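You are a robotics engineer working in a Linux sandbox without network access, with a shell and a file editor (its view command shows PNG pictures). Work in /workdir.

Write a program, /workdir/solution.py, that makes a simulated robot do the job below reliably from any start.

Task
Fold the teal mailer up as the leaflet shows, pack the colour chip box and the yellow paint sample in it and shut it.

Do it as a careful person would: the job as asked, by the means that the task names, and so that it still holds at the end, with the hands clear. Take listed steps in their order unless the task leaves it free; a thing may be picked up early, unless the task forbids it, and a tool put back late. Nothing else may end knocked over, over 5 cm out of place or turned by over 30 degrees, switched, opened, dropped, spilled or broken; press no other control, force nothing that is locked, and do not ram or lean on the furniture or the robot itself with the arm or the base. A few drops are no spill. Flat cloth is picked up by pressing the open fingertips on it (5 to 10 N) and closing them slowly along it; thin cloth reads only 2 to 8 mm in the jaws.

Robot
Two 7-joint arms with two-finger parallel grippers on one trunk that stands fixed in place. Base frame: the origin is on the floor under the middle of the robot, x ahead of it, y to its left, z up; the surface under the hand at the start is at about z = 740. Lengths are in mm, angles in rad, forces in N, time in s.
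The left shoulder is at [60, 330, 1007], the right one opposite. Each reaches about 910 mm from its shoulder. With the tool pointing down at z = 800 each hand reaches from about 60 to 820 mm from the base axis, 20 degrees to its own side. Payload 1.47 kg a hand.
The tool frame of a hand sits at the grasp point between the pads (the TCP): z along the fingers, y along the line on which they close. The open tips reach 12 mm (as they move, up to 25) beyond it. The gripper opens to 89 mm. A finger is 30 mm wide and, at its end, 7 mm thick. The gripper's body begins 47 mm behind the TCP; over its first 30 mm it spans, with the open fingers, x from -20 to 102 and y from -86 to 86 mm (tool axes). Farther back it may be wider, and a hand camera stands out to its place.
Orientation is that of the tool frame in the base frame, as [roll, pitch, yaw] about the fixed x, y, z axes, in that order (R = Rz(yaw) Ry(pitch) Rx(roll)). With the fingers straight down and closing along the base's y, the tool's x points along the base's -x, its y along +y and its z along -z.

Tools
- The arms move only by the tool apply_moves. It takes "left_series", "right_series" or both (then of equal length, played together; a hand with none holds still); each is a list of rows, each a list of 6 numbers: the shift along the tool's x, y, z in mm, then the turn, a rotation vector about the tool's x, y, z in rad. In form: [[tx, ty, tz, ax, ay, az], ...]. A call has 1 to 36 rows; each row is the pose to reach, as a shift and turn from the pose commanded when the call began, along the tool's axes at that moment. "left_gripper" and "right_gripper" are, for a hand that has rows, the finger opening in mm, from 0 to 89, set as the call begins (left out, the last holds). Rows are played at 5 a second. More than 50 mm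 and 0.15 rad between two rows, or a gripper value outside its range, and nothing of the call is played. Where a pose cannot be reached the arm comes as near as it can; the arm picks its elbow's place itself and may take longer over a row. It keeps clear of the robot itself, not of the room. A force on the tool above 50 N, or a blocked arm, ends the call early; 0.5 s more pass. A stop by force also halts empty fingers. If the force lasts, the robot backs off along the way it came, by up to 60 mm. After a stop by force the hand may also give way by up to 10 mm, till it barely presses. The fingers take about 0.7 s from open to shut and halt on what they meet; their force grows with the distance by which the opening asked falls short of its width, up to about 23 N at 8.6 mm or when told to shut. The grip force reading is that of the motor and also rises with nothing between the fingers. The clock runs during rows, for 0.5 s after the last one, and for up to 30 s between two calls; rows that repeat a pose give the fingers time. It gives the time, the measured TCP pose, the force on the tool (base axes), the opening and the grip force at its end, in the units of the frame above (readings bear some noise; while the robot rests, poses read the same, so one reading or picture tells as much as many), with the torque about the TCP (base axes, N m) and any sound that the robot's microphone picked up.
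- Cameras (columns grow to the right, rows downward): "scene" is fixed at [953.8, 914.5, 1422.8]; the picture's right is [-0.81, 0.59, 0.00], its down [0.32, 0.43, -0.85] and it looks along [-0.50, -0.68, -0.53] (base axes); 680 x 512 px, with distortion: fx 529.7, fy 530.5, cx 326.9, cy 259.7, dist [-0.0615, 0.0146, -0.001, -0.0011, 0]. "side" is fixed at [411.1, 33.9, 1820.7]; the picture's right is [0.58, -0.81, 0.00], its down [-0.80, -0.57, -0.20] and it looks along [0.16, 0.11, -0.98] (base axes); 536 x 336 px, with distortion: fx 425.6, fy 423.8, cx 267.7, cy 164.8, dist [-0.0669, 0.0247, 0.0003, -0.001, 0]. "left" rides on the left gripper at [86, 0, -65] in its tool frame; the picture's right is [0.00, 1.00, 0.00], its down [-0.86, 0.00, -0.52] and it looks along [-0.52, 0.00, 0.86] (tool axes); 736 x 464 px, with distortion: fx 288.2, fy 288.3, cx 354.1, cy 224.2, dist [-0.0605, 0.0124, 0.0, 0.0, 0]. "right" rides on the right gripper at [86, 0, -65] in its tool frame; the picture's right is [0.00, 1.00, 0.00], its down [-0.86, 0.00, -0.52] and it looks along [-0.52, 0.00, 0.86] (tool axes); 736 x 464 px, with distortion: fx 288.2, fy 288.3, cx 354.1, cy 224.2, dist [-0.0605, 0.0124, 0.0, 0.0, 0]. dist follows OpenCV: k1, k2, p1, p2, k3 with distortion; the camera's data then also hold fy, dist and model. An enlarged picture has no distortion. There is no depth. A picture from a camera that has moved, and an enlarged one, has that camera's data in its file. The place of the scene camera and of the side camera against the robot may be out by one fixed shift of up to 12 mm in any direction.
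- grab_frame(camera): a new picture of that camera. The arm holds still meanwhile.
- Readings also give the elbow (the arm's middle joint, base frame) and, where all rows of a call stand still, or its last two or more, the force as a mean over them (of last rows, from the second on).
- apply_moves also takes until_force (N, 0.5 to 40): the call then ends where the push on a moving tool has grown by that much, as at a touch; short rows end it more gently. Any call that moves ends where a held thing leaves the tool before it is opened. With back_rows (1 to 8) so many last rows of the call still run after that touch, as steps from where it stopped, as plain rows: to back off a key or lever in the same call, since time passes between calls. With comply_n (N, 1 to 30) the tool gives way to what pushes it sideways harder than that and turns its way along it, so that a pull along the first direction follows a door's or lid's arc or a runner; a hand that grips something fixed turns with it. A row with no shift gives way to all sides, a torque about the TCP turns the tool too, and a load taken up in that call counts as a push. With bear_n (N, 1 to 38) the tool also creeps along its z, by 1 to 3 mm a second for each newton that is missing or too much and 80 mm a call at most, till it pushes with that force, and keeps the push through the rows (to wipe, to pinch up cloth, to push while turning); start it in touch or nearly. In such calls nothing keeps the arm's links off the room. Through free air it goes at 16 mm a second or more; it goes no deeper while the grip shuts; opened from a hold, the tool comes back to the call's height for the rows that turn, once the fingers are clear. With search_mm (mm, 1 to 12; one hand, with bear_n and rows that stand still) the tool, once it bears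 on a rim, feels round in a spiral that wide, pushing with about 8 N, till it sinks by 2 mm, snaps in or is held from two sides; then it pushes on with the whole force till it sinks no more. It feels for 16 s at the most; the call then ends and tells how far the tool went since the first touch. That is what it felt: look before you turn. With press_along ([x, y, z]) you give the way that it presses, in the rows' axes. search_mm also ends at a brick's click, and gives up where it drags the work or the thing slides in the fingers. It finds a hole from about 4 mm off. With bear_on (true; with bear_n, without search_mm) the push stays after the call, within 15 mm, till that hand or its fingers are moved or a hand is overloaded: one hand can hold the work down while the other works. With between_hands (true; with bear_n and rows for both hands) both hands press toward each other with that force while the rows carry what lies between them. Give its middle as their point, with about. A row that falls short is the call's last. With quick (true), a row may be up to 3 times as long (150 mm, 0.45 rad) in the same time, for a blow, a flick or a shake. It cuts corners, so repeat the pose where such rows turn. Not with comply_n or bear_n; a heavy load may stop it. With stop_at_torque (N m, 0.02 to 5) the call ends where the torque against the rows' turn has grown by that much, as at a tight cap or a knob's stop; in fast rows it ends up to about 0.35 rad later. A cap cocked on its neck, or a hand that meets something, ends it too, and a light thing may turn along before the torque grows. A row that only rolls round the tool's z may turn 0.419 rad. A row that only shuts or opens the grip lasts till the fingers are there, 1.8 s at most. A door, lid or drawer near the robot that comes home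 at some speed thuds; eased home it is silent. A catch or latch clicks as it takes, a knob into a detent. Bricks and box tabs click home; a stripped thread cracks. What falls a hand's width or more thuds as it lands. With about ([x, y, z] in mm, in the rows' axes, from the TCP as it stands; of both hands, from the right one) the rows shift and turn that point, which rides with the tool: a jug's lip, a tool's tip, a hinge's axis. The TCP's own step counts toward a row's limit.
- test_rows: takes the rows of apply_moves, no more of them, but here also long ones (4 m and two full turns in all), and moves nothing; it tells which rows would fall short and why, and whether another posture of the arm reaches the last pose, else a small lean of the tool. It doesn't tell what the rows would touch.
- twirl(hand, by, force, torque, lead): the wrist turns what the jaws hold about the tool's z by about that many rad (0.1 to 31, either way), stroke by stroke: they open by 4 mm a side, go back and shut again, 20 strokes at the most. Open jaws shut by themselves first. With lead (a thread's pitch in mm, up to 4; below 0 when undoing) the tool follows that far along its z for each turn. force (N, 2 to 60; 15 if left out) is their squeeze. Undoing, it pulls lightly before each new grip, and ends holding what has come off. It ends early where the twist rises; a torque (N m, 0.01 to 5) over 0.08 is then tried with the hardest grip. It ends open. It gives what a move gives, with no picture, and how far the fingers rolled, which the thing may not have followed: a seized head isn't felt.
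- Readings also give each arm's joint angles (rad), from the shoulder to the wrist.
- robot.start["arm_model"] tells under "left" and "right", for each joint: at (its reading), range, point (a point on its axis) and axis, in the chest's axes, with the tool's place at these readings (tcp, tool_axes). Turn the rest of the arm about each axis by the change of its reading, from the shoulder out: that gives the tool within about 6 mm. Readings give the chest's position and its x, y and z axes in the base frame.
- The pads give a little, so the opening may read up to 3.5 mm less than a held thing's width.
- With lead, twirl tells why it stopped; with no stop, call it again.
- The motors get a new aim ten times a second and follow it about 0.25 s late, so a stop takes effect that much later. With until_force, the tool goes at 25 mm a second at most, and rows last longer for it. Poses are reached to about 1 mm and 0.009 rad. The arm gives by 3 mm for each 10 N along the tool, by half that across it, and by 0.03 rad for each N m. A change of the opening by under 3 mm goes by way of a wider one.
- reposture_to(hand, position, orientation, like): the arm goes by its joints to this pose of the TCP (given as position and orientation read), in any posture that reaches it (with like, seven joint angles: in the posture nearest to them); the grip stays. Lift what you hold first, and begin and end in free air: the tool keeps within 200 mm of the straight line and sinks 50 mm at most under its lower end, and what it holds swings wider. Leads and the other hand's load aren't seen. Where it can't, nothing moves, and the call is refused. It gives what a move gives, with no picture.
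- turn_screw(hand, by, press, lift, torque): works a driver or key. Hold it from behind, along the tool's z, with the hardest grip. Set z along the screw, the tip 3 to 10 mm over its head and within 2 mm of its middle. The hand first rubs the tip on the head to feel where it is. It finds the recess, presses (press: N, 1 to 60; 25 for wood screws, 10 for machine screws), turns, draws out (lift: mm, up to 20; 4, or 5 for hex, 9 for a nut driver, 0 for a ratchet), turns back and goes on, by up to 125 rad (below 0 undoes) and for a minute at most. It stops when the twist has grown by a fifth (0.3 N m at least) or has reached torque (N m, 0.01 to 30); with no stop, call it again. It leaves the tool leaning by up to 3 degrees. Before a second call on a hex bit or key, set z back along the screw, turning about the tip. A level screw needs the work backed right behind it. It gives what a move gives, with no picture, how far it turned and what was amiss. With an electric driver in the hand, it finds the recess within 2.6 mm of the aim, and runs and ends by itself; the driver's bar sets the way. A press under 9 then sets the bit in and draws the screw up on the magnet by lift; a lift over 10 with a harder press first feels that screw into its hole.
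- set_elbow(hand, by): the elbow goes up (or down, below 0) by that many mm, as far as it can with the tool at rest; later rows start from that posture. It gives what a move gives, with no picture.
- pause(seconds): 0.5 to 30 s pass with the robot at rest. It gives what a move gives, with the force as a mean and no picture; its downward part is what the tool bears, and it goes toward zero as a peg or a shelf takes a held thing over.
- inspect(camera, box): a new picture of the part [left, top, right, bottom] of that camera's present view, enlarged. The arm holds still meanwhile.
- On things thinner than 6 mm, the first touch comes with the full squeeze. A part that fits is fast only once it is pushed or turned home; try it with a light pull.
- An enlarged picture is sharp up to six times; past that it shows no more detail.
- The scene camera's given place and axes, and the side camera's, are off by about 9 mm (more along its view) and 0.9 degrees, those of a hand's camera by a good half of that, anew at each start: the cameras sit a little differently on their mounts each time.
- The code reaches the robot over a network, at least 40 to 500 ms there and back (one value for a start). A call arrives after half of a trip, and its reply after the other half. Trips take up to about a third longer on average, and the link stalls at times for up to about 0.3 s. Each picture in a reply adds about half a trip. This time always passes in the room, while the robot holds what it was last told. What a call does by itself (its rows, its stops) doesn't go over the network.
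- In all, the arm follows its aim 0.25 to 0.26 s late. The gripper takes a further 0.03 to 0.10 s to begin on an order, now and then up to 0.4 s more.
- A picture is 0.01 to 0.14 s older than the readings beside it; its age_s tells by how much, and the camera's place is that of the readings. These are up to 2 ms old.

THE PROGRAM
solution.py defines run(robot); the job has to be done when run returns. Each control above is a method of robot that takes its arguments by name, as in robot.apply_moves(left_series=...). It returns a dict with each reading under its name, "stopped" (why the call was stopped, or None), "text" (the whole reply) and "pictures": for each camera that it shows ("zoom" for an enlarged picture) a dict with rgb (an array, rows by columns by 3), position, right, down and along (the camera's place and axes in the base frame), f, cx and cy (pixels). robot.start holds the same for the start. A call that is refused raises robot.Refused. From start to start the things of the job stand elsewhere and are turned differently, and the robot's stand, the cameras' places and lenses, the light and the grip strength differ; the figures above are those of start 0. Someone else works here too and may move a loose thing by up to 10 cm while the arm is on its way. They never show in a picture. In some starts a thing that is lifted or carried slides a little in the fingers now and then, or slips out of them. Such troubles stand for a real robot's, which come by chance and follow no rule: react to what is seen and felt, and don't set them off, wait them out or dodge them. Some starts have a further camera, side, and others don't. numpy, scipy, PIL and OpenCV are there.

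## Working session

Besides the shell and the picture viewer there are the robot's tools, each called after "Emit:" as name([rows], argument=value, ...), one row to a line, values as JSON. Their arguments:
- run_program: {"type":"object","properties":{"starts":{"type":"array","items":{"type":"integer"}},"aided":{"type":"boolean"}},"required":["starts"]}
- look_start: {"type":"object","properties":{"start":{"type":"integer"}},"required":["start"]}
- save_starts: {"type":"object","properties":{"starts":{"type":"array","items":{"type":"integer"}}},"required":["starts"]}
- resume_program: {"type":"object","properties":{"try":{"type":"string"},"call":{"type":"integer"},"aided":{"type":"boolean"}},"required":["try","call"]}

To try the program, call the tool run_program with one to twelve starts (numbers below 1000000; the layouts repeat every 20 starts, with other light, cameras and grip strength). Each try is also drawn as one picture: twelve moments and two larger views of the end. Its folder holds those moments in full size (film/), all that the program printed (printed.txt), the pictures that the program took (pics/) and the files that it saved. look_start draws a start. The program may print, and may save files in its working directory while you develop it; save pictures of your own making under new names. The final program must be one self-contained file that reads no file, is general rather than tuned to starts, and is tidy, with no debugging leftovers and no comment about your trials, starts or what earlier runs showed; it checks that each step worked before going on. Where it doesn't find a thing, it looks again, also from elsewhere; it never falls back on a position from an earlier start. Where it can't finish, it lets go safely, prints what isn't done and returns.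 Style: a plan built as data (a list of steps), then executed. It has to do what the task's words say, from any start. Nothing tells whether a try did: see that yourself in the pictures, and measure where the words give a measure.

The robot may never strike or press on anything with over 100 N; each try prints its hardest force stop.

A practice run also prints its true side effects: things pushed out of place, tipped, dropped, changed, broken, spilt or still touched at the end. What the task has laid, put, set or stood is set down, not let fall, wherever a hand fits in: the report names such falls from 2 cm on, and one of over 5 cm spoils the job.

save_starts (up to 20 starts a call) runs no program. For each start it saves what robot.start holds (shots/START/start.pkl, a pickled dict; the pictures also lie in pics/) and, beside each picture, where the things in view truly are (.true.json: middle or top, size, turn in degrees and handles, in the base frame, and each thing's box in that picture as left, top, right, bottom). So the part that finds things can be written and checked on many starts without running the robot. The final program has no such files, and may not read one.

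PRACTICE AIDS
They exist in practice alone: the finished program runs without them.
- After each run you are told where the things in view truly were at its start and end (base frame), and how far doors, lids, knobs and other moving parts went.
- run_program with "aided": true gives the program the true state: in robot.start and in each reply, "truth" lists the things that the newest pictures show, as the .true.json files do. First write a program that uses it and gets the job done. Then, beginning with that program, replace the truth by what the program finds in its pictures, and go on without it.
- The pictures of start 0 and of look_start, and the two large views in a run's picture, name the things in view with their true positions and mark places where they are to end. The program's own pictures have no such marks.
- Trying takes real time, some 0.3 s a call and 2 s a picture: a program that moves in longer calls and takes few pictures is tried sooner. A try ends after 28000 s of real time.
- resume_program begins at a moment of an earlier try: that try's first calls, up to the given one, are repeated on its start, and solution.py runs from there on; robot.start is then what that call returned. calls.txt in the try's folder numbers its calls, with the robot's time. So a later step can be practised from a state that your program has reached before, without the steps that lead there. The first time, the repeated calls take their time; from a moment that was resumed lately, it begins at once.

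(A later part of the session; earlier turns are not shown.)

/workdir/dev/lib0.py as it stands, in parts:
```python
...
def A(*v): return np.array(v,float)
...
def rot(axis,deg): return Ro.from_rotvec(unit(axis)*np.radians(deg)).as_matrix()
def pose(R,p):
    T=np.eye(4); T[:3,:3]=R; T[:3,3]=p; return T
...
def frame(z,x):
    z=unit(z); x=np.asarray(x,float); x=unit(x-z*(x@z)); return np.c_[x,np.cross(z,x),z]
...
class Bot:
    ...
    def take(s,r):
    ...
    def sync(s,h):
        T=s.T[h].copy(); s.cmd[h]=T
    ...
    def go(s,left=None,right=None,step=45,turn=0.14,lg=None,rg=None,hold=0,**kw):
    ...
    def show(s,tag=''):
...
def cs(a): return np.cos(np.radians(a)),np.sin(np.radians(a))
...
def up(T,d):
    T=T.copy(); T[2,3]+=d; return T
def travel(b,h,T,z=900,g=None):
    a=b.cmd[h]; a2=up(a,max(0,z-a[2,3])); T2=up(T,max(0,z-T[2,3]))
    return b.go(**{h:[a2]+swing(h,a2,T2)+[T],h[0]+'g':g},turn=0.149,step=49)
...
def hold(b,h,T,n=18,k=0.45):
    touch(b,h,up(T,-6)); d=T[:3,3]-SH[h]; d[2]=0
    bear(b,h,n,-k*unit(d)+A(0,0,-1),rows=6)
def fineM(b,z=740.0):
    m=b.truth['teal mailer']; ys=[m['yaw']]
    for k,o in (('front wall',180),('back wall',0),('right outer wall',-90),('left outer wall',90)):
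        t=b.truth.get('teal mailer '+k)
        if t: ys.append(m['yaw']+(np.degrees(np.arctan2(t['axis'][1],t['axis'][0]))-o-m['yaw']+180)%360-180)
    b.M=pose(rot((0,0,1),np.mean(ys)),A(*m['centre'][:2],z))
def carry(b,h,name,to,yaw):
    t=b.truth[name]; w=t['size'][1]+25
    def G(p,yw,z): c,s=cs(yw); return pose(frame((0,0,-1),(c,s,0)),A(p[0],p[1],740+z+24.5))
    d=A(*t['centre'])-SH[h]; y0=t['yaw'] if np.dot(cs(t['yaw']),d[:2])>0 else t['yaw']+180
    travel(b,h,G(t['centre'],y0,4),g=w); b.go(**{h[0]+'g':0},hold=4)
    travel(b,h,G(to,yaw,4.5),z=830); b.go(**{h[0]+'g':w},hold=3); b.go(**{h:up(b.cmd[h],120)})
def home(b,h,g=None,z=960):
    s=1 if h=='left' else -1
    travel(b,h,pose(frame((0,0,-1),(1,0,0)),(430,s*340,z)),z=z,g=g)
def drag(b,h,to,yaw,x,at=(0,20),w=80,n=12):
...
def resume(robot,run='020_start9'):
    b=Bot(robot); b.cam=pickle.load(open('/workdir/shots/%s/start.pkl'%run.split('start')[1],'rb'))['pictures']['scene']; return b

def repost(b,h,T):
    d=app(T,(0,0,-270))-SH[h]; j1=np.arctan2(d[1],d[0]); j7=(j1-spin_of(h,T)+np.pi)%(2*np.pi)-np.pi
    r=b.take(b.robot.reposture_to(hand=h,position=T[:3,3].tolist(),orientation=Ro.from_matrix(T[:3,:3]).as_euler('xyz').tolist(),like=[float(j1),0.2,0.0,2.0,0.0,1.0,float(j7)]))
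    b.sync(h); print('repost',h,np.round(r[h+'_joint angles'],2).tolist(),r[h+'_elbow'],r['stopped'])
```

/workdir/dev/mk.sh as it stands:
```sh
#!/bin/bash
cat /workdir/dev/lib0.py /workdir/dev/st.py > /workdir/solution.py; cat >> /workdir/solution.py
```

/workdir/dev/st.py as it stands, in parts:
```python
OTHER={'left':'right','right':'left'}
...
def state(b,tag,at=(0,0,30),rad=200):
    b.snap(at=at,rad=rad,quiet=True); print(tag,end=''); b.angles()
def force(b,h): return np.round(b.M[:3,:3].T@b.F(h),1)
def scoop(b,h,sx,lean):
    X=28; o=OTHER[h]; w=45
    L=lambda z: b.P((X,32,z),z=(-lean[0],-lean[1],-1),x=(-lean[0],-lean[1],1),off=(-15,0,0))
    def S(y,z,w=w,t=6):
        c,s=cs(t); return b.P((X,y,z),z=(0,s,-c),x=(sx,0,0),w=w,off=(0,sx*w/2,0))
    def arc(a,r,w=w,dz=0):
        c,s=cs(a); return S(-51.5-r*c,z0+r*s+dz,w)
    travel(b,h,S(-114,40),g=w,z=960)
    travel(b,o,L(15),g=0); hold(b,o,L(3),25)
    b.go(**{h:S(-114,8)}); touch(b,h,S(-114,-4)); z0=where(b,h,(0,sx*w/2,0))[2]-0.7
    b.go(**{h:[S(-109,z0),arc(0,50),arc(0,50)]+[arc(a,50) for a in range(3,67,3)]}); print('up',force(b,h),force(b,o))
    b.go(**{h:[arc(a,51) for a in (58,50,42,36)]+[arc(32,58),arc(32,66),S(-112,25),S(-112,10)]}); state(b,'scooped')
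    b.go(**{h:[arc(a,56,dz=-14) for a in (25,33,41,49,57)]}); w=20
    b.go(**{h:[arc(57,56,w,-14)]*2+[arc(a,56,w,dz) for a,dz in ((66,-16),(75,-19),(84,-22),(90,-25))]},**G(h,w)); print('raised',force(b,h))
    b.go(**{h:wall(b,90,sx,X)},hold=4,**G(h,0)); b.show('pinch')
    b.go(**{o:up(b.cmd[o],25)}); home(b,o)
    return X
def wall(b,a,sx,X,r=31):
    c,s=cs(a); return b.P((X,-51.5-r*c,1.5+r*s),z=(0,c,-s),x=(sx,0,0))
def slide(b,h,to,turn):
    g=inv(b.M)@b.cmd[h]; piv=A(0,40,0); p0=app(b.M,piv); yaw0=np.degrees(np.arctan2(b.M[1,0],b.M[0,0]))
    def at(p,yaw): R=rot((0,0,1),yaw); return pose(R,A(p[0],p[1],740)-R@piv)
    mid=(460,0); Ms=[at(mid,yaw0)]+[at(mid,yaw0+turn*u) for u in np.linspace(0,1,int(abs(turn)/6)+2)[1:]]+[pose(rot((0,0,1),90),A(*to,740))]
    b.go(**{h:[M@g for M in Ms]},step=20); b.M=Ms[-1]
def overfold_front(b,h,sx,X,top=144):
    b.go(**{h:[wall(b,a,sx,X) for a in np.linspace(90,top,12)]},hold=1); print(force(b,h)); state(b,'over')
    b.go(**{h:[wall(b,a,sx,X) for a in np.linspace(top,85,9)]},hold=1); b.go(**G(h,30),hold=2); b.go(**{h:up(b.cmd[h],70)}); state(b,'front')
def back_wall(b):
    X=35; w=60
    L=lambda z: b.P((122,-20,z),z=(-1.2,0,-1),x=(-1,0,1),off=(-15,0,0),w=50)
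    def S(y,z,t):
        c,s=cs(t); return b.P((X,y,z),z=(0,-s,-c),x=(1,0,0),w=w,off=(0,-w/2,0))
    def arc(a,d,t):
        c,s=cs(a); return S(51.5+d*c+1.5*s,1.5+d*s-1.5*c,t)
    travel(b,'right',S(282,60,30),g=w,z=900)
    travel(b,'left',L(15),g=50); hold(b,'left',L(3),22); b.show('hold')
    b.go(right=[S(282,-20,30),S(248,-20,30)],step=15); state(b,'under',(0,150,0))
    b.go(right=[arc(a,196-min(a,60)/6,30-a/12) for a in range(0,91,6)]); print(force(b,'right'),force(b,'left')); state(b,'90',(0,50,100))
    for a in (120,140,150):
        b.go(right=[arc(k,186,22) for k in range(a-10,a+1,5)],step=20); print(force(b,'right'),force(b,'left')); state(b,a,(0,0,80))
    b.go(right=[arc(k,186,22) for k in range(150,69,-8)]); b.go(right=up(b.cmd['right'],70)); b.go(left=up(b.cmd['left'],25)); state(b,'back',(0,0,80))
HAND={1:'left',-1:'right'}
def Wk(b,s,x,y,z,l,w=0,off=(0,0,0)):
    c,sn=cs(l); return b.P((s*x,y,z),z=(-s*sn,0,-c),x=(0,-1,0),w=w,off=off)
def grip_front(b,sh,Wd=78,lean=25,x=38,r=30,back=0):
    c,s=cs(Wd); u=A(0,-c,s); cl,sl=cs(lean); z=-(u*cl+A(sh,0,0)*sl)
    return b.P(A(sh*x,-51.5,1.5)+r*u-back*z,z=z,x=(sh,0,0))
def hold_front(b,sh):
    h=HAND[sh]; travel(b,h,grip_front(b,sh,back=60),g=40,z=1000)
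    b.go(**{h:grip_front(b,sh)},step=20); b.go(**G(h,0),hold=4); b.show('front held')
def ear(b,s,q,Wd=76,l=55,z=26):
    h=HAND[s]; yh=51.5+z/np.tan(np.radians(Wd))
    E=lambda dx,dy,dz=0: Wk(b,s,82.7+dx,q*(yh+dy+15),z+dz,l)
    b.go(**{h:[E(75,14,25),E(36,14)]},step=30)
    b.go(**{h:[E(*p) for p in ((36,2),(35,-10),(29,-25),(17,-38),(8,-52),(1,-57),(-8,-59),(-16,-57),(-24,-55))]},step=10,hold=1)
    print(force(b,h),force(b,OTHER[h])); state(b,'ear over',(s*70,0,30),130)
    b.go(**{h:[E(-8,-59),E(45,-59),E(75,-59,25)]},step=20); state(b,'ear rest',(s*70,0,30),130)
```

View /workdir/v/a.jpg

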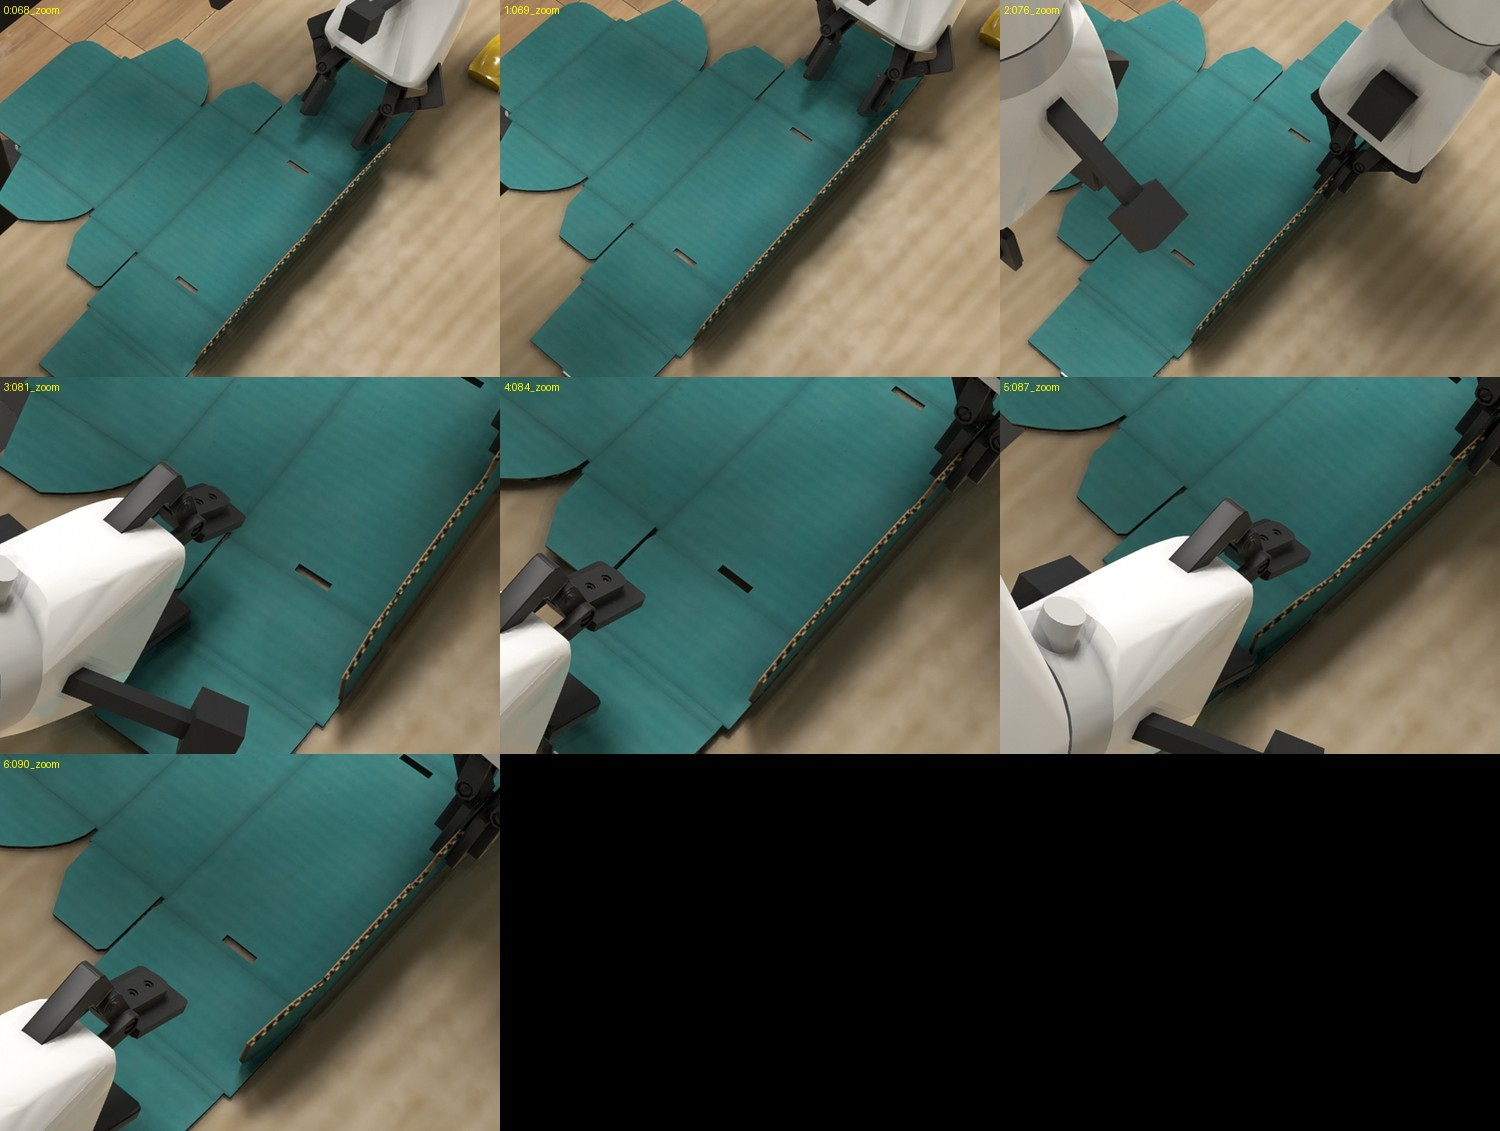

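```bash
cd /workdir && python3 - <<'EOF'
s=open('dev/lib0.py').read()
s=s.replace("""def home(b,h,g=None,z=960):
    s=1 if h=='left' else -1
    travel(b,h,pose(frame((0,0,-1),(1,0,0)),(430,s*340,z)),z=z,g=g)""","""def home(b,h,g=None,z=1000):
    s=1 if h=='left' else -1
    T=pose(frame((0,0,-1),(1,0,0)),(450,s*250+30,z))
    travel(b,h,T,z=z,g=g); repost(b,h,T)""")
open('dev/lib0.py','w').write(s)
s=open('dev/st.py').read()
s=s.replace("""    for a in (120,140,150):
        b.go(right=[arc(k,186,22) for k in range(a-10,a+1,5)],step=20); print(force(b,'right'),force(b,'left')); state(b,a,(0,0,80))
    b.go(right=[arc(k,186,22) for k in range(150,69,-8)])""","""    b.go(right=[arc(k,186,22) for k in range(95,146,5)],step=20); print(force(b,'right'),force(b,'left')); state(b,145,(0,0,80))
    b.go(right=[arc(k,186,22) for k in range(142,69,-8)])""").replace("; state(b,'under',(0,150,0))","").replace("print(force(b,'right'),force(b,'left')); state(b,'90',(0,50,100))","")
open('dev/st.py','w').write(s)
EOF
dev/mk.sh <<'EOF'
def run(robot):
    b=Bot(robot); fineM(b)
    carry(b,'right','colour chip box',(700,-300),0); home(b,'right')
    X=scoop(b,'right',-1,(-1,0.2)); slide(b,'right',(540,40),-170); overfold_front(b,'right',-1,X); fineM(b); home(b,'right')
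    back_wall(b); fineM(b)
    b.go(left=up(b.cmd['left'],200),right=up(b.cmd['right'],30),rg=0)
    home(b,'right'); state(b,'MARK')
    hold_front(b,1); state(b,'held')
    b.go(right=[Wk(b,-1,190,0,120,55)])
    ear(b,-1,1); ear(b,-1,-1,78)
    print(b.r['right_joint angles'],b.r['right_elbow'])
EOF
```

```text
(no output)
```

Emit:
run_program(starts=[9], aided=true)

```text
start 9: the program ran to its end; ended at 88 s after 31 calls; force stops 0; side effects: none; picture: runs/025_start9/film.png
truly, at the start (base frame, mm): teal mailer middle [504.0, 56.0, 741.0], turned -100.0 degrees; colour chip box middle [534.0, -185.0, 748.0], turned -107.0 degrees; teal mailer inside top [508.0, 55.0, 743.0], turned -100.0 degrees; yellow paint sample middle [611.0, 310.0, 750.0], turned 91.0 degrees; teal mailer left inner wall middle [536.0, 231.0, 741.0], turned to -0.0 degrees (shut 90.0, open 0.0); teal mailer left wall top middle [531.0, 199.0, 741.0], turned to -0.0 degrees (shut 90.0, open 0.0); teal mailer left front ear middle [445.0, 171.0, 741.0], turned to -0.0 degrees (shut 90.0, open 0.0); teal mailer right inner wall middle [472.0, -119.0, 741.0], turned to -0.0 degrees (shut 90.0, open 0.0); teal mailer left outer wall middle [525.0, 167.0, 741.0], turned to -0.0 degrees (shut 90.0, open 0.0); teal mailer right wall top middle [478.0, -87.0, 741.0], turned to -0.0 degrees (shut 90.0, open 0.0); teal mailer right outer wall middle [484.0, -55.0, 741.0], turned to -0.0 degrees (shut 90.0, open 0.0); teal mailer right front ear middle [407.0, -30.0, 741.0], turned to -0.0 degrees (shut 90.0, open 0.0); teal mailer right back ear middle [564.0, -59.0, 741.0], turned to 0.0 degrees (shut 90.0, open 0.0); teal mailer left back ear middle [601.0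, 142.0, 741.0], turned to 0.0 degrees (shut 90.0, open 0.0); teal mailer front wall middle [425.0, 71.0, 741.0], turned to 0.0 degrees (shut 90.0, open 0.0); teal mailer right lid wing middle [645.0, -65.0, 741.0], turned to 0.0 degrees (shut 90.0, open 0.0)
truly, at the end (base frame, mm): teal mailer middle [538.0, 40.0, 741.0], turned 90.0 degrees; colour chip box middle [496.0, -262.0, 748.0], turned -89.0 degrees; teal mailer inside top [534.0, 40.0, 743.0], turned 90.0 degrees; yellow paint sample middle [611.0, 310.0, 750.0], turned 91.0 degrees; teal mailer front wall middle [596.0, 41.0, 770.0], turned to 76.7 degrees (shut 90.0, open 0.0); teal mailer right front ear middle [596.0, 143.0, 769.0], turned to -1.0 degrees (shut 90.0, open 0.0); teal mailer left front ear middle [597.0, -62.0, 769.0], turned to -1.0 degrees (shut 90.0, open 0.0); teal mailer right outer wall middle [537.0, 153.0, 742.0], turned to 0.2 degrees (shut 90.0, open 0.0); teal mailer right wall top middle [537.0, 186.0, 742.0], turned to 0.0 degrees (shut 90.0, open 0.0); teal mailer back wall middle [457.0, 40.0, 742.0], turned to 0.0 degrees (shut 90.0, open 0.0); teal mailer right inner wall middle [537.0, 218.0, 742.0], turned to 0.0 degrees (shut 90.0, open 0.0); teal mailer left outer wall middle [539.0, -73.0, 742.0], turned to 0.0 degrees (shut 90.0, open 0.0); teal mailer right back ear middle [458.0, 142.0, 742.0], turned to 0.2 degrees (shut 90.0, open 0.0); teal mailer left wall top middle [539.0, -105.0, 742.0], turned to 0.0 degrees (shut 90.0, open 0.0); teal mailer left back ear middle [459.0, -63.0, 742.0], turned to 0.1 degrees (shut 90.0, open 0.0); teal mailer right lid wing middle [377.0, 133.0, 742.0], turned to 0.2 degrees (shut 90.0, open 0.0)
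truly, parts that move: teal mailer left inner wall turns from 90 (shut) to 0 (open) degrees: -0 at the start, -0 to -0 on the way, 0 at the end; teal mailer left wall top turns from 90 (shut) to 0 (open) degrees: -0 at the start, -0 to -0 on the way, 0 at the end; teal mailer left front ear turns from 90 (shut) to 0 (open) degrees: -0 at the start, -11 to -0 on the way, -1 at the end; teal mailer right inner wall turns from 90 (shut) to 0 (open) degrees: -0 at the start, -0 to -0 on the way, 0 at the end; teal mailer left outer wall turns from 90 (shut) to 0 (open) degrees: -0 at the start, -0 to 0.1 on the way, 0 at the end; teal mailer right wall top turns from 90 (shut) to 0 (open) degrees: -0 at the start, -0 to -0 on the way, 0 at the end; teal mailer right outer wall turns from 90 (shut) to 0 (open) degrees: -0 at the start, -0 to 0.2 on the way, 0.2 at the end; teal mailer right front ear turns from 90 (shut) to 0 (open) degrees: -0 at the start, -11 to -0 on the way, -1 at the end
repost right [0.27, -0.23, 0.0, 2.19, 0.0, 1.19, 0.28] [42.7, -334.2, 1304.6] None
up [  6.  -13.1  13.6] [ 1.6  4.2 24.6]
scooped      front wall=28; BASE [-0.2  1.   1. ] yaw -101.0 tilt 0
raised [ 0.7 -4.9  1.7]
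[pinch] t=53.8 | L tip[37.4 30.3 13.3] e[-0.3  0.4  0.1] F[ 1.6  2.3 26.6] w0.0 | R tip[ 26.8 -51.4  32.4] e[-1.2 -0.1  0.1] F[-2.8  0.7  0.2] w2.8
repost left [0.08, -0.28, 0.04, 2.23, 0.01, 1.19, 0.12] [30.8, 327.6, 1306.3] None
[-0.7  0.6  5.6]
over      front wall=142; right front ear=-9; left front ear=-9; BASE [0. 0. 2.] yaw 90.0 tilt 1
front      front wall=77; BASE [0. 2. 1.] yaw 90.0 tilt 0
  NOTE: right hand out of reach, approached as far as the arm can: row 3 (row 3: the arm is stretched; short by 18.0 mm and 0.0 rad)
```

```bash
cd /workdir && python3 - <<'EOF'
s=open('dev/lib0.py').read()
s=s.replace("def home(b,h,g=None,z=1000):","def home(b,h,g=None,z=910):").replace("(450,s*250+30,z))","(540,s*250+40,z))")
s=s.replace("""    travel(b,h,G(t['centre'],y0,4),g=w);""","""    travel(b,h,G(t['centre'],y0,70),g=w); b.take(b.robot.grab_frame(camera=h)); t=b.truth[name]
    y0=t['yaw'] if np.dot(cs(t['yaw']),d[:2])>0 else t['yaw']+180
    travel(b,h,G(t['centre'],y0,4),z=830);""")
open('dev/lib0.py','w').write(s)
s=open('dev/st.py').read()
s=s.replace("travel(b,h,grip_front(b,sh,back=60),g=40,z=1000)","travel(b,h,grip_front(b,sh,back=60),g=40,z=880)")
open('dev/st.py','w').write(s)
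EOF
dev/mk.sh <<'EOF'
def run(robot):
    b=Bot(robot); fineM(b)
    carry(b,'right','colour chip box',(715,-230),0); home(b,'right')
    X=scoop(b,'right',-1,(-1,0.2)); slide(b,'right',(540,40),-170); overfold_front(b,'right',-1,X); fineM(b); home(b,'right')
    back_wall(b); fineM(b)
    b.go(left=up(b.cmd['left'],120),right=up(b.cmd['right'],10),rg=0)
    b.go(right=Wk(b,-1,250,110,270,0))
    home(b,'right'); state(b,'MARK')
    hold_front(b,1); state(b,'held')
    b.go(right=[Wk(b,-1,190,0,120,55)])
    ear(b,-1,1); ear(b,-1,-1,78)
    print(b.r['right_joint angles'],b.r['right_elbow'])
EOF
```

```text
(no output)
```

Emit:
run_program(starts=[9], aided=true)

```text
start 9: the program ran to its end; ended at 176 s after 66 calls; force stops 0; side effects: sample box front is still touched; picture: runs/026_start9/film.png
truly, at the start (base frame, mm): teal mailer middle [504.0, 56.0, 741.0], turned -100.0 degrees; colour chip box middle [534.0, -185.0, 748.0], turned -107.0 degrees; teal mailer inside top [508.0, 55.0, 743.0], turned -100.0 degrees; yellow paint sample middle [611.0, 310.0, 750.0], turned 91.0 degrees; teal mailer left inner wall middle [536.0, 231.0, 741.0], turned to -0.0 degrees (shut 90.0, open 0.0); teal mailer left wall top middle [531.0, 199.0, 741.0], turned to -0.0 degrees (shut 90.0, open 0.0); teal mailer left front ear middle [445.0, 171.0, 741.0], turned to -0.0 degrees (shut 90.0, open 0.0); teal mailer right inner wall middle [472.0, -119.0, 741.0], turned to -0.0 degrees (shut 90.0, open 0.0); teal mailer left outer wall middle [525.0, 167.0, 741.0], turned to -0.0 degrees (shut 90.0, open 0.0); teal mailer right wall top middle [478.0, -87.0, 741.0], turned to -0.0 degrees (shut 90.0, open 0.0); teal mailer right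 outer wall middle [484.0, -55.0, 741.0], turned to -0.0 degrees (shut 90.0, open 0.0); teal mailer right front ear middle [407.0, -30.0, 741.0], turned to -0.0 degrees (shut 90.0, open 0.0); teal mailer right back ear middle [564.0, -59.0, 741.0], turned to 0.0 degrees (shut 90.0, open 0.0); teal mailer left back ear middle [601.0, 142.0, 741.0], turned to 0.0 degrees (shut 90.0, open 0.0); teal mailer front wall middle [425.0, 71.0, 741.0], turned to 0.0 degrees (shut 90.0, open 0.0); teal mailer right lid wing middle [645.0, -65.0, 741.0], turned to 0.0 degrees (shut 90.0, open 0.0)
truly, at the end (base frame, mm): teal mailer middle [539.0, 41.0, 742.0], turned 90.0 degrees; colour chip box middle [715.0, -230.0, 748.0], turned -180.0 degrees; teal mailer inside top [535.0, 41.0, 744.0], turned 90.0 degrees; yellow paint sample middle [611.0, 310.0, 750.0], turned 91.0 degrees; teal mailer front wall middle [596.0, 41.0, 771.0], turned to 77.4 degrees (shut 90.0, open 0.0); teal mailer right front ear middle [597.0, 143.0, 770.0], turned to -1.4 degrees (shut 90.0, open 0.0); teal mailer left inner wall middle [539.0, -137.0, 742.0], turned to 0.0 degrees (shut 90.0, open 0.0); teal mailer left wall top middle [539.0, -105.0, 742.0], turned to 0.0 degrees (shut 90.0, open 0.0); teal mailer left outer wall middle [539.0, -72.0, 742.0], turned to 0.1 degrees (shut 90.0, open 0.0); teal mailer left front ear middle [575.0, -46.0, 775.0], turned to 71.7 degrees (shut 90.0, open 0.0); teal mailer right outer wall middle [539.0, 154.0, 742.0], turned to 0.0 degrees (shut 90.0, open 0.0); teal mailer left back ear middle [496.0, -46.0, 776.0], turned to 71.3 degrees (shut 90.0, open 0.0); teal mailer right wall top middle [539.0, 187.0, 742.0], turned to 0.8 degrees (shut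 90.0, open 0.0); teal mailer back wall middle [476.0, 41.0, 769.0], turned to 68.3 degrees (shut 90.0, open 0.0); teal mailer right back ear middle [476.0, 143.0, 767.0], turned to -1.2 degrees (shut 90.0, open 0.0); teal mailer left lid wing middle [446.0, -53.0, 843.0], turned to 0.1 degrees (shut 90.0, open 0.0)
truly, parts that move: teal mailer left inner wall turns from 90 (shut) to 0 (open) degrees: -0 at the start, -0 to -0 on the way, 0 at the end; teal mailer left wall top turns from 90 (shut) to 0 (open) degrees: -0 at the start, -0 to 0.1 on the way, 0 at the end; teal mailer left front ear turns from 90 (shut) to 0 (open) degrees: -0 at the start, -10.7 to 133.8 on the way, 71.7 at the end; teal mailer right inner wall turns from 90 (shut) to 0 (open) degrees: -0 at the start, -0 to -0 on the way, 0 at the end; teal mailer left outer wall turns from 90 (shut) to 0 (open) degrees: -0 at the start, -0 to 0.1 on the way, 0.1 at the end; teal mailer right wall top turns from 90 (shut) to 0 (open) degrees: -0 at the start, -0 to 0.8 on the way, 0.8 at the end; teal mailer right outer wall turns from 90 (shut) to 0 (open) degrees: -0 at the start, -0.1 to 0.3 on the way, 0 at the end; teal mailer right front ear turns from 90 (shut) to 0 (open) degrees: -0 at the start, -10.7 to -0 on the way, -1.4 at the end
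repost right [0.32, 0.14, -0.08, 2.04, 0.01, 0.96, 0.24] [151.8, -302.7, 1286.8] None
up [  6.1 -11.4  12.5] [ 1.6  2.5 26.9]
scooped      front wall=28; BASE [-0.2  1.   1. ] yaw -101.0 tilt 0
raised [ 0.9 -5.7  2.5]
[pinch] t=56.0 | L tip[38.1 30.3 13.3] e[-0.3  0.5  0. ] F[ 1.6  1.9 26.8] w0.0 | R tip[ 27.1 -51.2  31.9] e[-0.9  0.1 -0.4] F[-2.  -0.7  0.1] w3.1
repost left [0.1, 0.1, -0.02, 2.09, 0.0, 0.95, 0.08] [142.2, 321.9, 1292.4] None
[ 0.1 -0.7  5.9]
over      front wall=142; right front ear=-9; left front ear=-9; BASE [0. 1. 2.] yaw 90.0 tilt 1
front      front wall=76; BASE [0. 2. 2.] yaw 90.0 tilt 0
repost right [0.33, 0.14, -0.08, 2.04, 0.01, 0.96, 0.23] [149.6, -302.0, 1290.8] None
[hold] t=109.1 | L tip[111.9 -19.4  13.9] e[0. 0. 0.] F[-1.  -0.6 18.5] w51.4 | R tip[ 35.3 256.1  75.1] e[0.4 0.1 0.1] F[-0.1 -0.2  0. ] w59.9
[-0.1  0.6  0.9] [-1.8  0.1 23.8]
145      tuck flap=3; right back ear=-6; lid=12; front wall=73; back wall=136; BASE [-1. -2.  1.] yaw 90.0 tilt 0
  STOP: stopped in row 1 (left hand): the held thing left the tool; the commanded pose is now the 
back      front wall=73; back wall=71; BASE [0. 0. 2.] yaw 90.0 tilt 0
repost right [0.28, 0.14, -0.04, 2.04, 0.0, 0.96, 0.25] [151.3, -306.0, 1288.0] None
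MARK      front wall=73; BASE [0. 0. 2.] yaw 90.0 tilt 0
[front held] t=151.8 | L tip[ 38.  -58.2  30.8] e[ 0.1 -0.5  0.2] F[-0.   0.1  0.1] w3.0 | R tip[-249.9   -1.9  145.9] e[-0.   0.3  0.2] F[ 0.1 -0.1  0.1] w0.1
held      front wall=77; back wall=69; BASE [ 1. -1.  2.] yaw 90.0 tilt 1
[-2.1 -0.  -0.2] [-0.1 -0.1 -0.2]
ear over      left back ear=133; front wall=77; back wall=71; BASE [1. 0. 2.] yaw 90.0 tilt 1
ear rest      front wall=77; left back ear=71; back wall=69; BASE [ 1. -1.  2.] yaw 90.0 tilt 1
[-0.4  1.   1.2] [ 0.2 -0.6 -0.2]
ear over      left front ear=134; front wall=77; left back ear=71; back wall=68; BASE [ 1. -1.  2.] yaw 90.0 tilt 1
ear rest      front wall=77; left front ear=72; left back ear=71; back wall=68; BASE [ 1. -1.  2.] yaw 90.0 tilt 1
[-0.012, 0.513, 0.073, 2.046, 1.213, 1.023, -0.871] [250.1, -329.2, 1237.3]
```

```bash
cd /workdir
cat >> dev/st.py <<'EOF'
def roll(b,s,lift=90,dbg=True):
    h=HAND[s]; o=OTHER[h]; w=54; yy=-8; at=(s*80,0,40)
    Af=lambda x,z,l,w=w: Wk(b,s,x,yy,z,l,w,(0,s*w/2,0))
    T0=b.cmd[o].copy()
    b.go(**{h:[Af(235,75,55)]},**G(h,w)); b.go(**{o:up(T0,lift)},step=20)
    b.go(**{h:[Af(215,lift-33,55),Af(182,lift-33,55)]},step=20); dbg and state(b,'under',(s*120,0,60),150)
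    b.go(**{o:T0,h:Af(178,45,55)},step=12); dbg and state(b,'down',at,150)
    P=[Af(83+104*cs(a)[0],1.5+104*cs(a)[1],np.interp(a,(55,90),(55,45))) for a in range(30,87,7)]
    b.go(**{h:P}); dbg and state(b,'h1',at,150)
    P=[Af(np.interp(g,(0,90),(86,76))-np.interp(g,(0,90),(45,38))*cs(g)[1],60+np.interp(g,(0,90),(45,38))*cs(g)[0]+g/60,np.interp(g,(0,90),(45,25))) for g in range(10,91,10)]
    b.go(**{h:P[:5]}); dbg and state(b,f'g50 {force(b,h)}',at,150)
    b.go(**{h:P[5:]}); dbg and state(b,f'g90 {force(b,h)}',at,150)
    for g,l in ((105,20),(120,15),(132,10),(143,6),(153,3),(162,0),(171,0),(180,0)):
        c,sn=cs(g); x=76-38*sn+1.5*c; z=60+38*c+1.5*sn; w=(np.interp(g,(150,180),(89,86))-x)/cs(l)[0]
        b.go(**{h:Af(x,z,l,w)},hold=1,**G(h,w))
        if dbg and g in (120,143,162,180): state(b,f'g{g} w{w:.0f} {force(b,h)}',at,120)
        for k in b.r:
            if 'sound' in k or 'heard' in k: print(g,k,b.r[k])
    b.go(**G(h,0),hold=3); b.show('shut'); state(b,'shut',at,120)
EOF
dev/mk.sh <<'EOF'
def run(robot):
    b=resume(robot); b.M=pose(rot((0,0,1),90),A(539,41,740))
    roll(b,-1)
    print(b.r['text'][:1500])
    b.go(rg=30,hold=2); b.go(right=up(b.cmd['right'],80)); state(b,'free',(-60,0,30),120)
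EOF
```

```text
(no output)
```

Emit:
resume_program(try="026_start9", call=66, aided=true)

```text
start 9: the program ran to its end; ended at 207 s after 29 calls; force stops 0; side effects: sample box front is still touched; picture: runs/027_start9/film.png
truly, at the start (base frame, mm): teal mailer middle [504.0, 56.0, 741.0], turned -100.0 degrees; colour chip box middle [534.0, -185.0, 748.0], turned -107.0 degrees; teal mailer inside top [508.0, 55.0, 743.0], turned -100.0 degrees; yellow paint sample middle [611.0, 310.0, 750.0], turned 91.0 degrees; teal mailer left inner wall middle [536.0, 231.0, 741.0], turned to -0.0 degrees (shut 90.0, open 0.0); teal mailer left wall top middle [531.0, 199.0, 741.0], turned to -0.0 degrees (shut 90.0, open 0.0); teal mailer left front ear middle [445.0, 171.0, 741.0], turned to -0.0 degrees (shut 90.0, open 0.0); teal mailer right inner wall middle [472.0, -119.0, 741.0], turned to -0.0 degrees (shut 90.0, open 0.0); teal mailer left outer wall middle [525.0, 167.0, 741.0], turned to -0.0 degrees (shut 90.0, open 0.0); teal mailer right wall top middle [478.0, -87.0, 741.0], turned to -0.0 degrees (shut 90.0, open 0.0); teal mailer right outer wall middle [484.0, -55.0, 741.0], turned to -0.0 degrees (shut 90.0, open 0.0); teal mailer right front ear middle [407.0, -30.0, 741.0], turned to -0.0 degrees (shut 90.0, open 0.0); teal mailer right back ear middle [564.0, -59.0, 741.0], turned to 0.0 degrees (shut 90.0, open 0.0); teal mailer left back ear middle [601.0, 142.0, 741.0], turned to 0.0 degrees (shut 90.0, open 0.0); teal mailer front wall middle [425.0, 71.0, 741.0], turned to 0.0 degrees (shut 90.0, open 0.0); teal mailer right lid wing middle [645.0, -65.0, 741.0], turned to 0.0 degrees (shut 90.0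, open 0.0)
truly, at the end (base frame, mm): teal mailer middle [539.0, 40.0, 743.0], turned 90.0 degrees; colour chip box middle [715.0, -230.0, 748.0], turned 180.0 degrees; teal mailer inside top [535.0, 40.0, 744.0], turned 90.0 degrees; yellow paint sample middle [611.0, 310.0, 750.0], turned 91.0 degrees; teal mailer front wall middle [597.0, 40.0, 771.0], turned to 77.9 degrees (shut 90.0, open 0.0); teal mailer right front ear middle [597.0, 143.0, 771.0], turned to -1.4 degrees (shut 90.0, open 0.0); teal mailer left front ear middle [576.0, -47.0, 773.0], turned to 71.0 degrees (shut 90.0, open 0.0); teal mailer right outer wall middle [539.0, 153.0, 744.0], turned to 0.1 degrees (shut 90.0, open 0.0); teal mailer left back ear middle [494.0, -47.0, 776.0], turned to 71.7 degrees (shut 90.0, open 0.0); teal mailer left lid wing middle [437.0, -55.0, 838.0], turned to 0.1 degrees (shut 90.0, open 0.0); teal mailer right wall top middle [539.0, 186.0, 745.0], turned to 0.8 degrees (shut 90.0, open 0.0); teal mailer left outer wall middle [540.0, -73.0, 742.0], turned to 0.9 degrees (shut 90.0, open 0.0); teal mailer lid middle [437.0, 39.0, 839.0], turned to 0.5 degrees (shut 90.0, open 0.0); teal mailer back wall middle [474.0, 40.0, 769.0], turned to 61.9 degrees (shut 90.0, open 0.0); teal mailer right back ear middle [474.0, 142.0, 769.0], turned to -1.2 degrees (shut 90.0, open 0.0); teal mailer left wall top middle [540.0, -106.0, 742.0], turned to -0.1 degrees (shut 90.0, open 0.0)
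truly, parts that move: teal mailer left inner wall turns from 90 (shut) to 0 (open) degrees: -0 at the start, -0.2 to 0.8 on the way, 0 at the end; teal mailer left wall top turns from 90 (shut) to 0 (open) degrees: -0 at the start, -0.4 to 0.8 on the way, -0.1 at the end; teal mailer left front ear turns from 90 (shut) to 0 (open) degrees: -0 at the start, -8.8 to 133.3 on the way, 71 at the end; teal mailer right inner wall turns from 90 (shut) to 0 (open) degrees: -0 at the start, -0 to -0 on the way, 0 at the end; teal mailer left outer wall turns from 90 (shut) to 0 (open) degrees: -0 at the start, -1.9 to 0.9 on the way, 0.9 at the end; teal mailer right wall top turns from 90 (shut) to 0 (open) degrees: -0 at the start, -0 to 0.8 on the way, 0.8 at the end; teal mailer right outer wall turns from 90 (shut) to 0 (open) degrees: -0 at the start, -0.1 to 0.5 on the way, 0.1 at the end; teal mailer right front ear turns from 90 (shut) to 0 (open) degrees: -0 at the start, -8.8 to -0 on the way, -1.4 at the end
under      front wall=48; left front ear=71; left back ear=72; back wall=63; BASE [ 4. -8. 65.] yaw 90.0 tilt 31
down      front wall=78; left front ear=71; left back ear=72; back wall=62; BASE [0. 0. 3.] yaw 90.0 tilt 1
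h1      front wall=78; left front ear=71; left back ear=72; back wall=62; BASE [0. 0. 3.] yaw 90.0 tilt 1
g50 [-0.4  0.2  0.1]      front wall=78; left front ear=71; left back ear=72; back wall=62; BASE [-1.  0.  3.] yaw 90.0 tilt 1
g90 [-0.2 -0.5 -0.8]      left front ear=83; front wall=78; left back ear=72; back wall=62; BASE [-1.  0.  3.] yaw 90.0 tilt 1
g120 w48 [-0.7 -0.3 -1.4]      left front ear=81; front wall=78; left back ear=72; back wall=62; BASE [-1.  0.  3.] yaw 90.0 tilt 1
g143 w37 [ 0.3 -0.3 -0.6]      left front ear=82; front wall=78; left back ear=72; back wall=62; BASE [-1.  0.  3.] yaw 90.0 tilt 1
g162 w25 [0.2 0.  0.5]      left front ear=83; front wall=78; left back ear=72; back wall=62; BASE [-1.  0.  3.] yaw 90.0 tilt 1
g180 w12 [-0.8 -0.8 -0.4]      left front ear=86; front wall=78; left back ear=72; back wall=62; BASE [-1.  0.  3.] yaw 90.0 tilt 1
[shut] t=201.6 | L tip[ 37.6 -58.   31.7] e[ 0.  -0.2  0.8] F[0.7 0.1 0.1] w2.9 | R tip[-80.   -8.6  22.6] e[ 0.1 -0.6  0.2] F[-0.9  0.  -0.1] w3.3
shut      left front ear=91; front wall=78; left back ear=72; back wall=62; BASE [-1.  0.  3.] yaw 90.0 tilt 1
time_s: 201.6
left_position: [601.6, 89.2, 793.3]
left_orientation: [-2.909, 0.435, 1.676]
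left_force: [-0.5, 1.0, 1.4]
left_mean force: [-0.13, 0.72, 0.1]
left_wrist_torque: [-0.19, 0.01, 0.01]
left_gripper_width: 2.9
left_gripper_force: 25.0
left_joint angles: [0.372, 0.691, -0.14, 1.613, 0.679, 1.038, 1.473]
left_elbow: [271.7, 254.6, 1202.1]
right_position: [547.6, -39.1, 787.1]
right_orientation: [-3.138, 0.0, -0.004]
right_force: [0.8, -1.6, 0.1]
right_mean force: [-0.03, -0.88, -0.08]
right_wrist_torque: [0.15, 0.01, -0.07]
right_gripper_width: 3.3
right_gripper_force: 24.7
right_joint angles: [0.756, 0.571, -0.244, 1.822, 0.192, 0.771, 0.415]
right_elbow: [218.4, -203.6, 1226.0]
right joints allow a turn about the tool's z of: [3.142, -4.189]
chest position: [-0.2, -0.1, 1007.1]
chest axes: [[1.0, 0.0, 0.0], [0.0, 1.0, 0.0], [0.0, 0.0, 1.0]]
free      front wall=78; left front ear=71; left back ear=72; back wall=62; BASE [-1.  0.  3.] yaw 90.0 tilt 1
```

```bash
cd /workdir && sed -n 17,36p runs/026_start9/calls.txt | tr '\n' ';'
cat >> dev/st.py <<'EOF'
def back_wall(b,top=172):
    X=35; w=60
    L=lambda z: b.P((168,0,z),z=(-0.5,0,-1),x=(-1,0,1),off=(-15,0,0),w=60)
    def S(y,z,t):
        c,s=cs(t); return b.P((-X,y,z),z=(0,-s,-c),x=(1,0,0),w=w,off=(0,-w/2,0))
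    def arc(a,d,t):
        c,s=cs(a); return S(51.5+d*c+1.5*s,1.5+d*s-1.5*c,t)
    travel(b,'right',S(282,60,30),g=w,z=900)
    travel(b,'left',L(15),g=60); hold(b,'left',L(3),22); b.show('hold')
    b.go(right=[S(282,-20,30),S(248,-20,30)],step=15)
    D=lambda a: np.interp(a,(0,60,120,170),(196,186,180,165))
    b.go(right=[arc(a,D(a),30-min(a,90)/12) for a in range(0,141,6)])
    for a in (152,162,top):
        b.go(right=[arc(k,D(k),22) for k in range(a-10,a+1,5)],step=20); state(b,f"{a} {force(b,'right')}",(0,0,50))
    b.go(right=[arc(k,D(k),22) for k in range(top,75,-8)]); b.go(right=up(b.cmd['right'],60)); state(b,'back',(0,0,80))
def front_push(b,s,top=165):
    h=HAND[s]
    def Fp(a,e):
        c,sn=cs(a); return Wk(b,s,30,-51.5-e*c-1.5*sn-15,1.5+e*sn-1.5*c,15)
    b.go(**{h:[Wk(b,s,30,-128,90,15),Wk(b,s,30,-128,15,15),Wk(b,s,30,-115,15,15),Wk(b,s,30,-95,32,15)]},**G(h,0))
    b.go(**{h:[Fp(a,42) for a in range(90,146,8)]})
    for a in (155,top,top+7):
        b.go(**{h:[Fp(a,42)]},step=5); state(b,f"{a} {force(b,h)}",(0,0,30),150)
    b.go(**{h:[Fp(a,42) for a in range(top,75,-10)]+[Wk(b,s,30,-100,90,15)]}); state(b,'front')
EOF
```

```text
17 49.0 s apply_moves;18 49.6 s inspect;19 51.9 s apply_moves;20 54.1 s apply_moves;21 56.0 s apply_moves;22 57.3 s apply_moves;23 63.1 s apply_moves;24 66.2 s reposture_to;25 75.2 s apply_moves;26 76.4 s apply_moves;27 80.0 s apply_moves;28 80.5 s inspect;29 83.7 s apply_moves;30 86.0 s apply_moves;31 87.4 s apply_moves;32 87.9 s inspect;33 92.0 s apply_moves;34 93.5 s reposture_to;35 98.3 s apply_moves;36 104.1 s apply_moves;
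```

```bash
cd /workdir && dev/mk.sh <<'EOF'
def run(robot):
    b=resume(robot); b.M=pose(rot((0,0,1),90),A(540,40,740)); state(b,'s')
    b.go(right=[wall(b,a,-1,28) for a in (85,78)],hold=1); b.go(rg=50,hold=2); b.go(right=up(b.cmd['right'],70)); state(b,'front'); fineM(b); home(b,'right')
    back_wall(b)
    b.go(right=[Wk(b,-1,230,60,280,0),Wk(b,-1,230,-110,120,10)],rg=0); repost(b,'right',Wk(b,-1,230,-110,120,10))
    front_push(b,-1)
    b.go(right=Wk(b,-1,230,-60,120,20)); state(b,'MARK')
EOF
```

```text
(no output)
```

Emit:
resume_program(try="026_start9", call=26, aided=true)

```text
start 9: the program ran to its end; ended at 81 s after 6 calls; force stops 0; side effects: none; picture: runs/028_start9/film.png
truly, at the start (base frame, mm): teal mailer middle [504.0, 56.0, 741.0], turned -100.0 degrees; colour chip box middle [534.0, -185.0, 748.0], turned -107.0 degrees; teal mailer inside top [508.0, 55.0, 743.0], turned -100.0 degrees; yellow paint sample middle [611.0, 310.0, 750.0], turned 91.0 degrees; teal mailer left inner wall middle [536.0, 231.0, 741.0], turned to -0.0 degrees (shut 90.0, open 0.0); teal mailer left wall top middle [531.0, 199.0, 741.0], turned to -0.0 degrees (shut 90.0, open 0.0); teal mailer left front ear middle [445.0, 171.0, 741.0], turned to -0.0 degrees (shut 90.0, open 0.0); teal mailer right inner wall middle [472.0, -119.0, 741.0], turned to -0.0 degrees (shut 90.0, open 0.0); teal mailer left outer wall middle [525.0, 167.0, 741.0], turned to -0.0 degrees (shut 90.0, open 0.0); teal mailer right wall top middle [478.0, -87.0, 741.0], turned to -0.0 degrees (shut 90.0, open 0.0); teal mailer right outer wall middle [484.0, -55.0, 741.0], turned to -0.0 degrees (shut 90.0, open 0.0); teal mailer right front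 ear middle [407.0, -30.0, 741.0], turned to -0.0 degrees (shut 90.0, open 0.0); teal mailer right back ear middle [564.0, -59.0, 741.0], turned to 0.0 degrees (shut 90.0, open 0.0); teal mailer left back ear middle [601.0, 142.0, 741.0], turned to 0.0 degrees (shut 90.0, open 0.0); teal mailer front wall middle [425.0, 71.0, 741.0], turned to 0.0 degrees (shut 90.0, open 0.0); teal mailer right lid wing middle [645.0, -65.0, 741.0], turned to 0.0 degrees (shut 90.0, open 0.0)
truly, at the end (base frame, mm): teal mailer middle [528.0, 40.0, 742.0], turned 91.0 degrees; colour chip box middle [715.0, -230.0, 748.0], turned 180.0 degrees; teal mailer inside top [524.0, 40.0, 743.0], turned 91.0 degrees; yellow paint sample middle [611.0, 310.0, 750.0], turned 91.0 degrees; teal mailer front wall middle [598.0, 41.0, 764.0], turned to 51.6 degrees (shut 90.0, open 0.0); teal mailer right front ear middle [596.0, 143.0, 764.0], turned to 0.0 degrees (shut 90.0, open 0.0); teal mailer left front ear middle [598.0, -62.0, 764.0], turned to -0.0 degrees (shut 90.0, open 0.0); teal mailer right outer wall middle [527.0, 153.0, 742.0], turned to 0.3 degrees (shut 90.0, open 0.0); teal mailer right inner wall middle [526.0, 218.0, 742.0], turned to -0.0 degrees (shut 90.0, open 0.0); teal mailer right wall top middle [526.0, 186.0, 742.0], turned to -0.0 degrees (shut 90.0, open 0.0); teal mailer back wall middle [447.0, 39.0, 742.0], turned to 0.0 degrees (shut 90.0, open 0.0); teal mailer left outer wall middle [529.0, -73.0, 742.0], turned to 0.0 degrees (shut 90.0, open 0.0); teal mailer right back ear middle [447.0, 141.0, 742.0], turned to 0.4 degrees (shut 90.0, open 0.0); teal mailer left wall top middle [530.0, -106.0, 742.0], turned to -0.0 degrees (shut 90.0, open 0.0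); teal mailer left back ear middle [450.0, -63.0, 742.0], turned to 0.1 degrees (shut 90.0, open 0.0); teal mailer left inner wall middle [530.0, -138.0, 742.0], turned to -0.0 degrees (shut 90.0, open 0.0)
truly, parts that move: teal mailer left inner wall turns from 90 (shut) to 0 (open) degrees: -0 at the start, -0 to -0 on the way, -0 at the end; teal mailer left wall top turns from 90 (shut) to 0 (open) degrees: -0 at the start, -0 to -0 on the way, -0 at the end; teal mailer left front ear turns from 90 (shut) to 0 (open) degrees: -0 at the start, -0 to -0 on the way, -0 at the end; teal mailer right inner wall turns from 90 (shut) to 0 (open) degrees: -0 at the start, -0 to -0 on the way, -0 at the end; teal mailer left outer wall turns from 90 (shut) to 0 (open) degrees: -0 at the start, -0 to 0.1 on the way, 0 at the end; teal mailer right wall top turns from 90 (shut) to 0 (open) degrees: -0 at the start, -0 to -0 on the way, -0 at the end; teal mailer right outer wall turns from 90 (shut) to 0 (open) degrees: -0 at the start, -0 to 0.5 on the way, 0.3 at the end; teal mailer right front ear turns from 90 (shut) to 0 (open) degrees: -0 at the start, -0 to -0 on the way, 0 at the end
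s      front wall=89; BASE [-1.  2.  2.] yaw 90.0 tilt 0
front      front wall=52; BASE [-0. 12.  2.] yaw 91.0 tilt 0
  NOTE: right hand out of reach, approached as far as the arm can: row 1 (row 1: the arm is stretched; short by 44.0 mm and 0.0 rad)
```

```bash
cd /workdir && python3 - <<'EOF'
s=open('dev/lib0.py').read()
s=s.replace("    travel(b,h,T,z=z,g=g); repost(b,h,T)","    travel(b,h,T,z=0,g=g); repost(b,h,T)")
s=s.replace("    b.sync(h); print('repost',h,np.round(r[h+'_joint angles'],2).tolist(),r[h+'_elbow'],r['stopped'])","    b.sync(h); r['stopped'] and print('repost',r['stopped'])")
open('dev/lib0.py','w').write(s)
s=open('dev/st.py').read()
s=s.replace("""    L=lambda z: b.P((168,0,z),z=(-0.5,0,-1),x=(-1,0,1),off=(-15,0,0),w=60)
""","").replace("""    travel(b,'left',L(15),g=60); hold(b,'left',L(3),22); b.show('hold')
    b.go(right=[S(282,-20,30),S(248,-20,30)],step=15)
    D=""","""    b.go(right=[S(282,-20,30),S(248,-20,30)],step=15)
    D=""")
s+='''
def press_flap(b,s):
    h=HAND[s]; L=lambda z: b.P((s*168,0,z),z=(-s*0.5,0,-1),x=(-s,0,1),off=(-15,0,0),w=60)
    travel(b,h,L(15),g=60); hold(b,h,L(3),22); b.show('hold')
'''
s=s.replace("b.go(**{o:up(b.cmd[o],25)}); home(b,o)","b.go(**{o:up(b.cmd[o],90)}); home(b,o)")
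open('dev/st.py','w').write(s)
EOF
dev/mk.sh <<'EOF'
def run(robot):
    b=resume(robot); b.M=pose(rot((0,0,1),90),A(540,40,740)); state(b,'s'); fineM(b)
    press_flap(b,1)
    b.go(rg=50,hold=2); b.go(right=up(b.cmd['right'],50)); state(b,'front'); fineM(b); home(b,'right')
    back_wall(b)
    b.go(right=[Wk(b,-1,230,60,280,0),Wk(b,-1,230,-110,120,10)],rg=0); repost(b,'right',Wk(b,-1,230,-110,120,10))
    front_push(b,-1)
    b.go(right=Wk(b,-1,230,-60,120,20)); state(b,'MARK')
EOF
```

```text
(no output)
```

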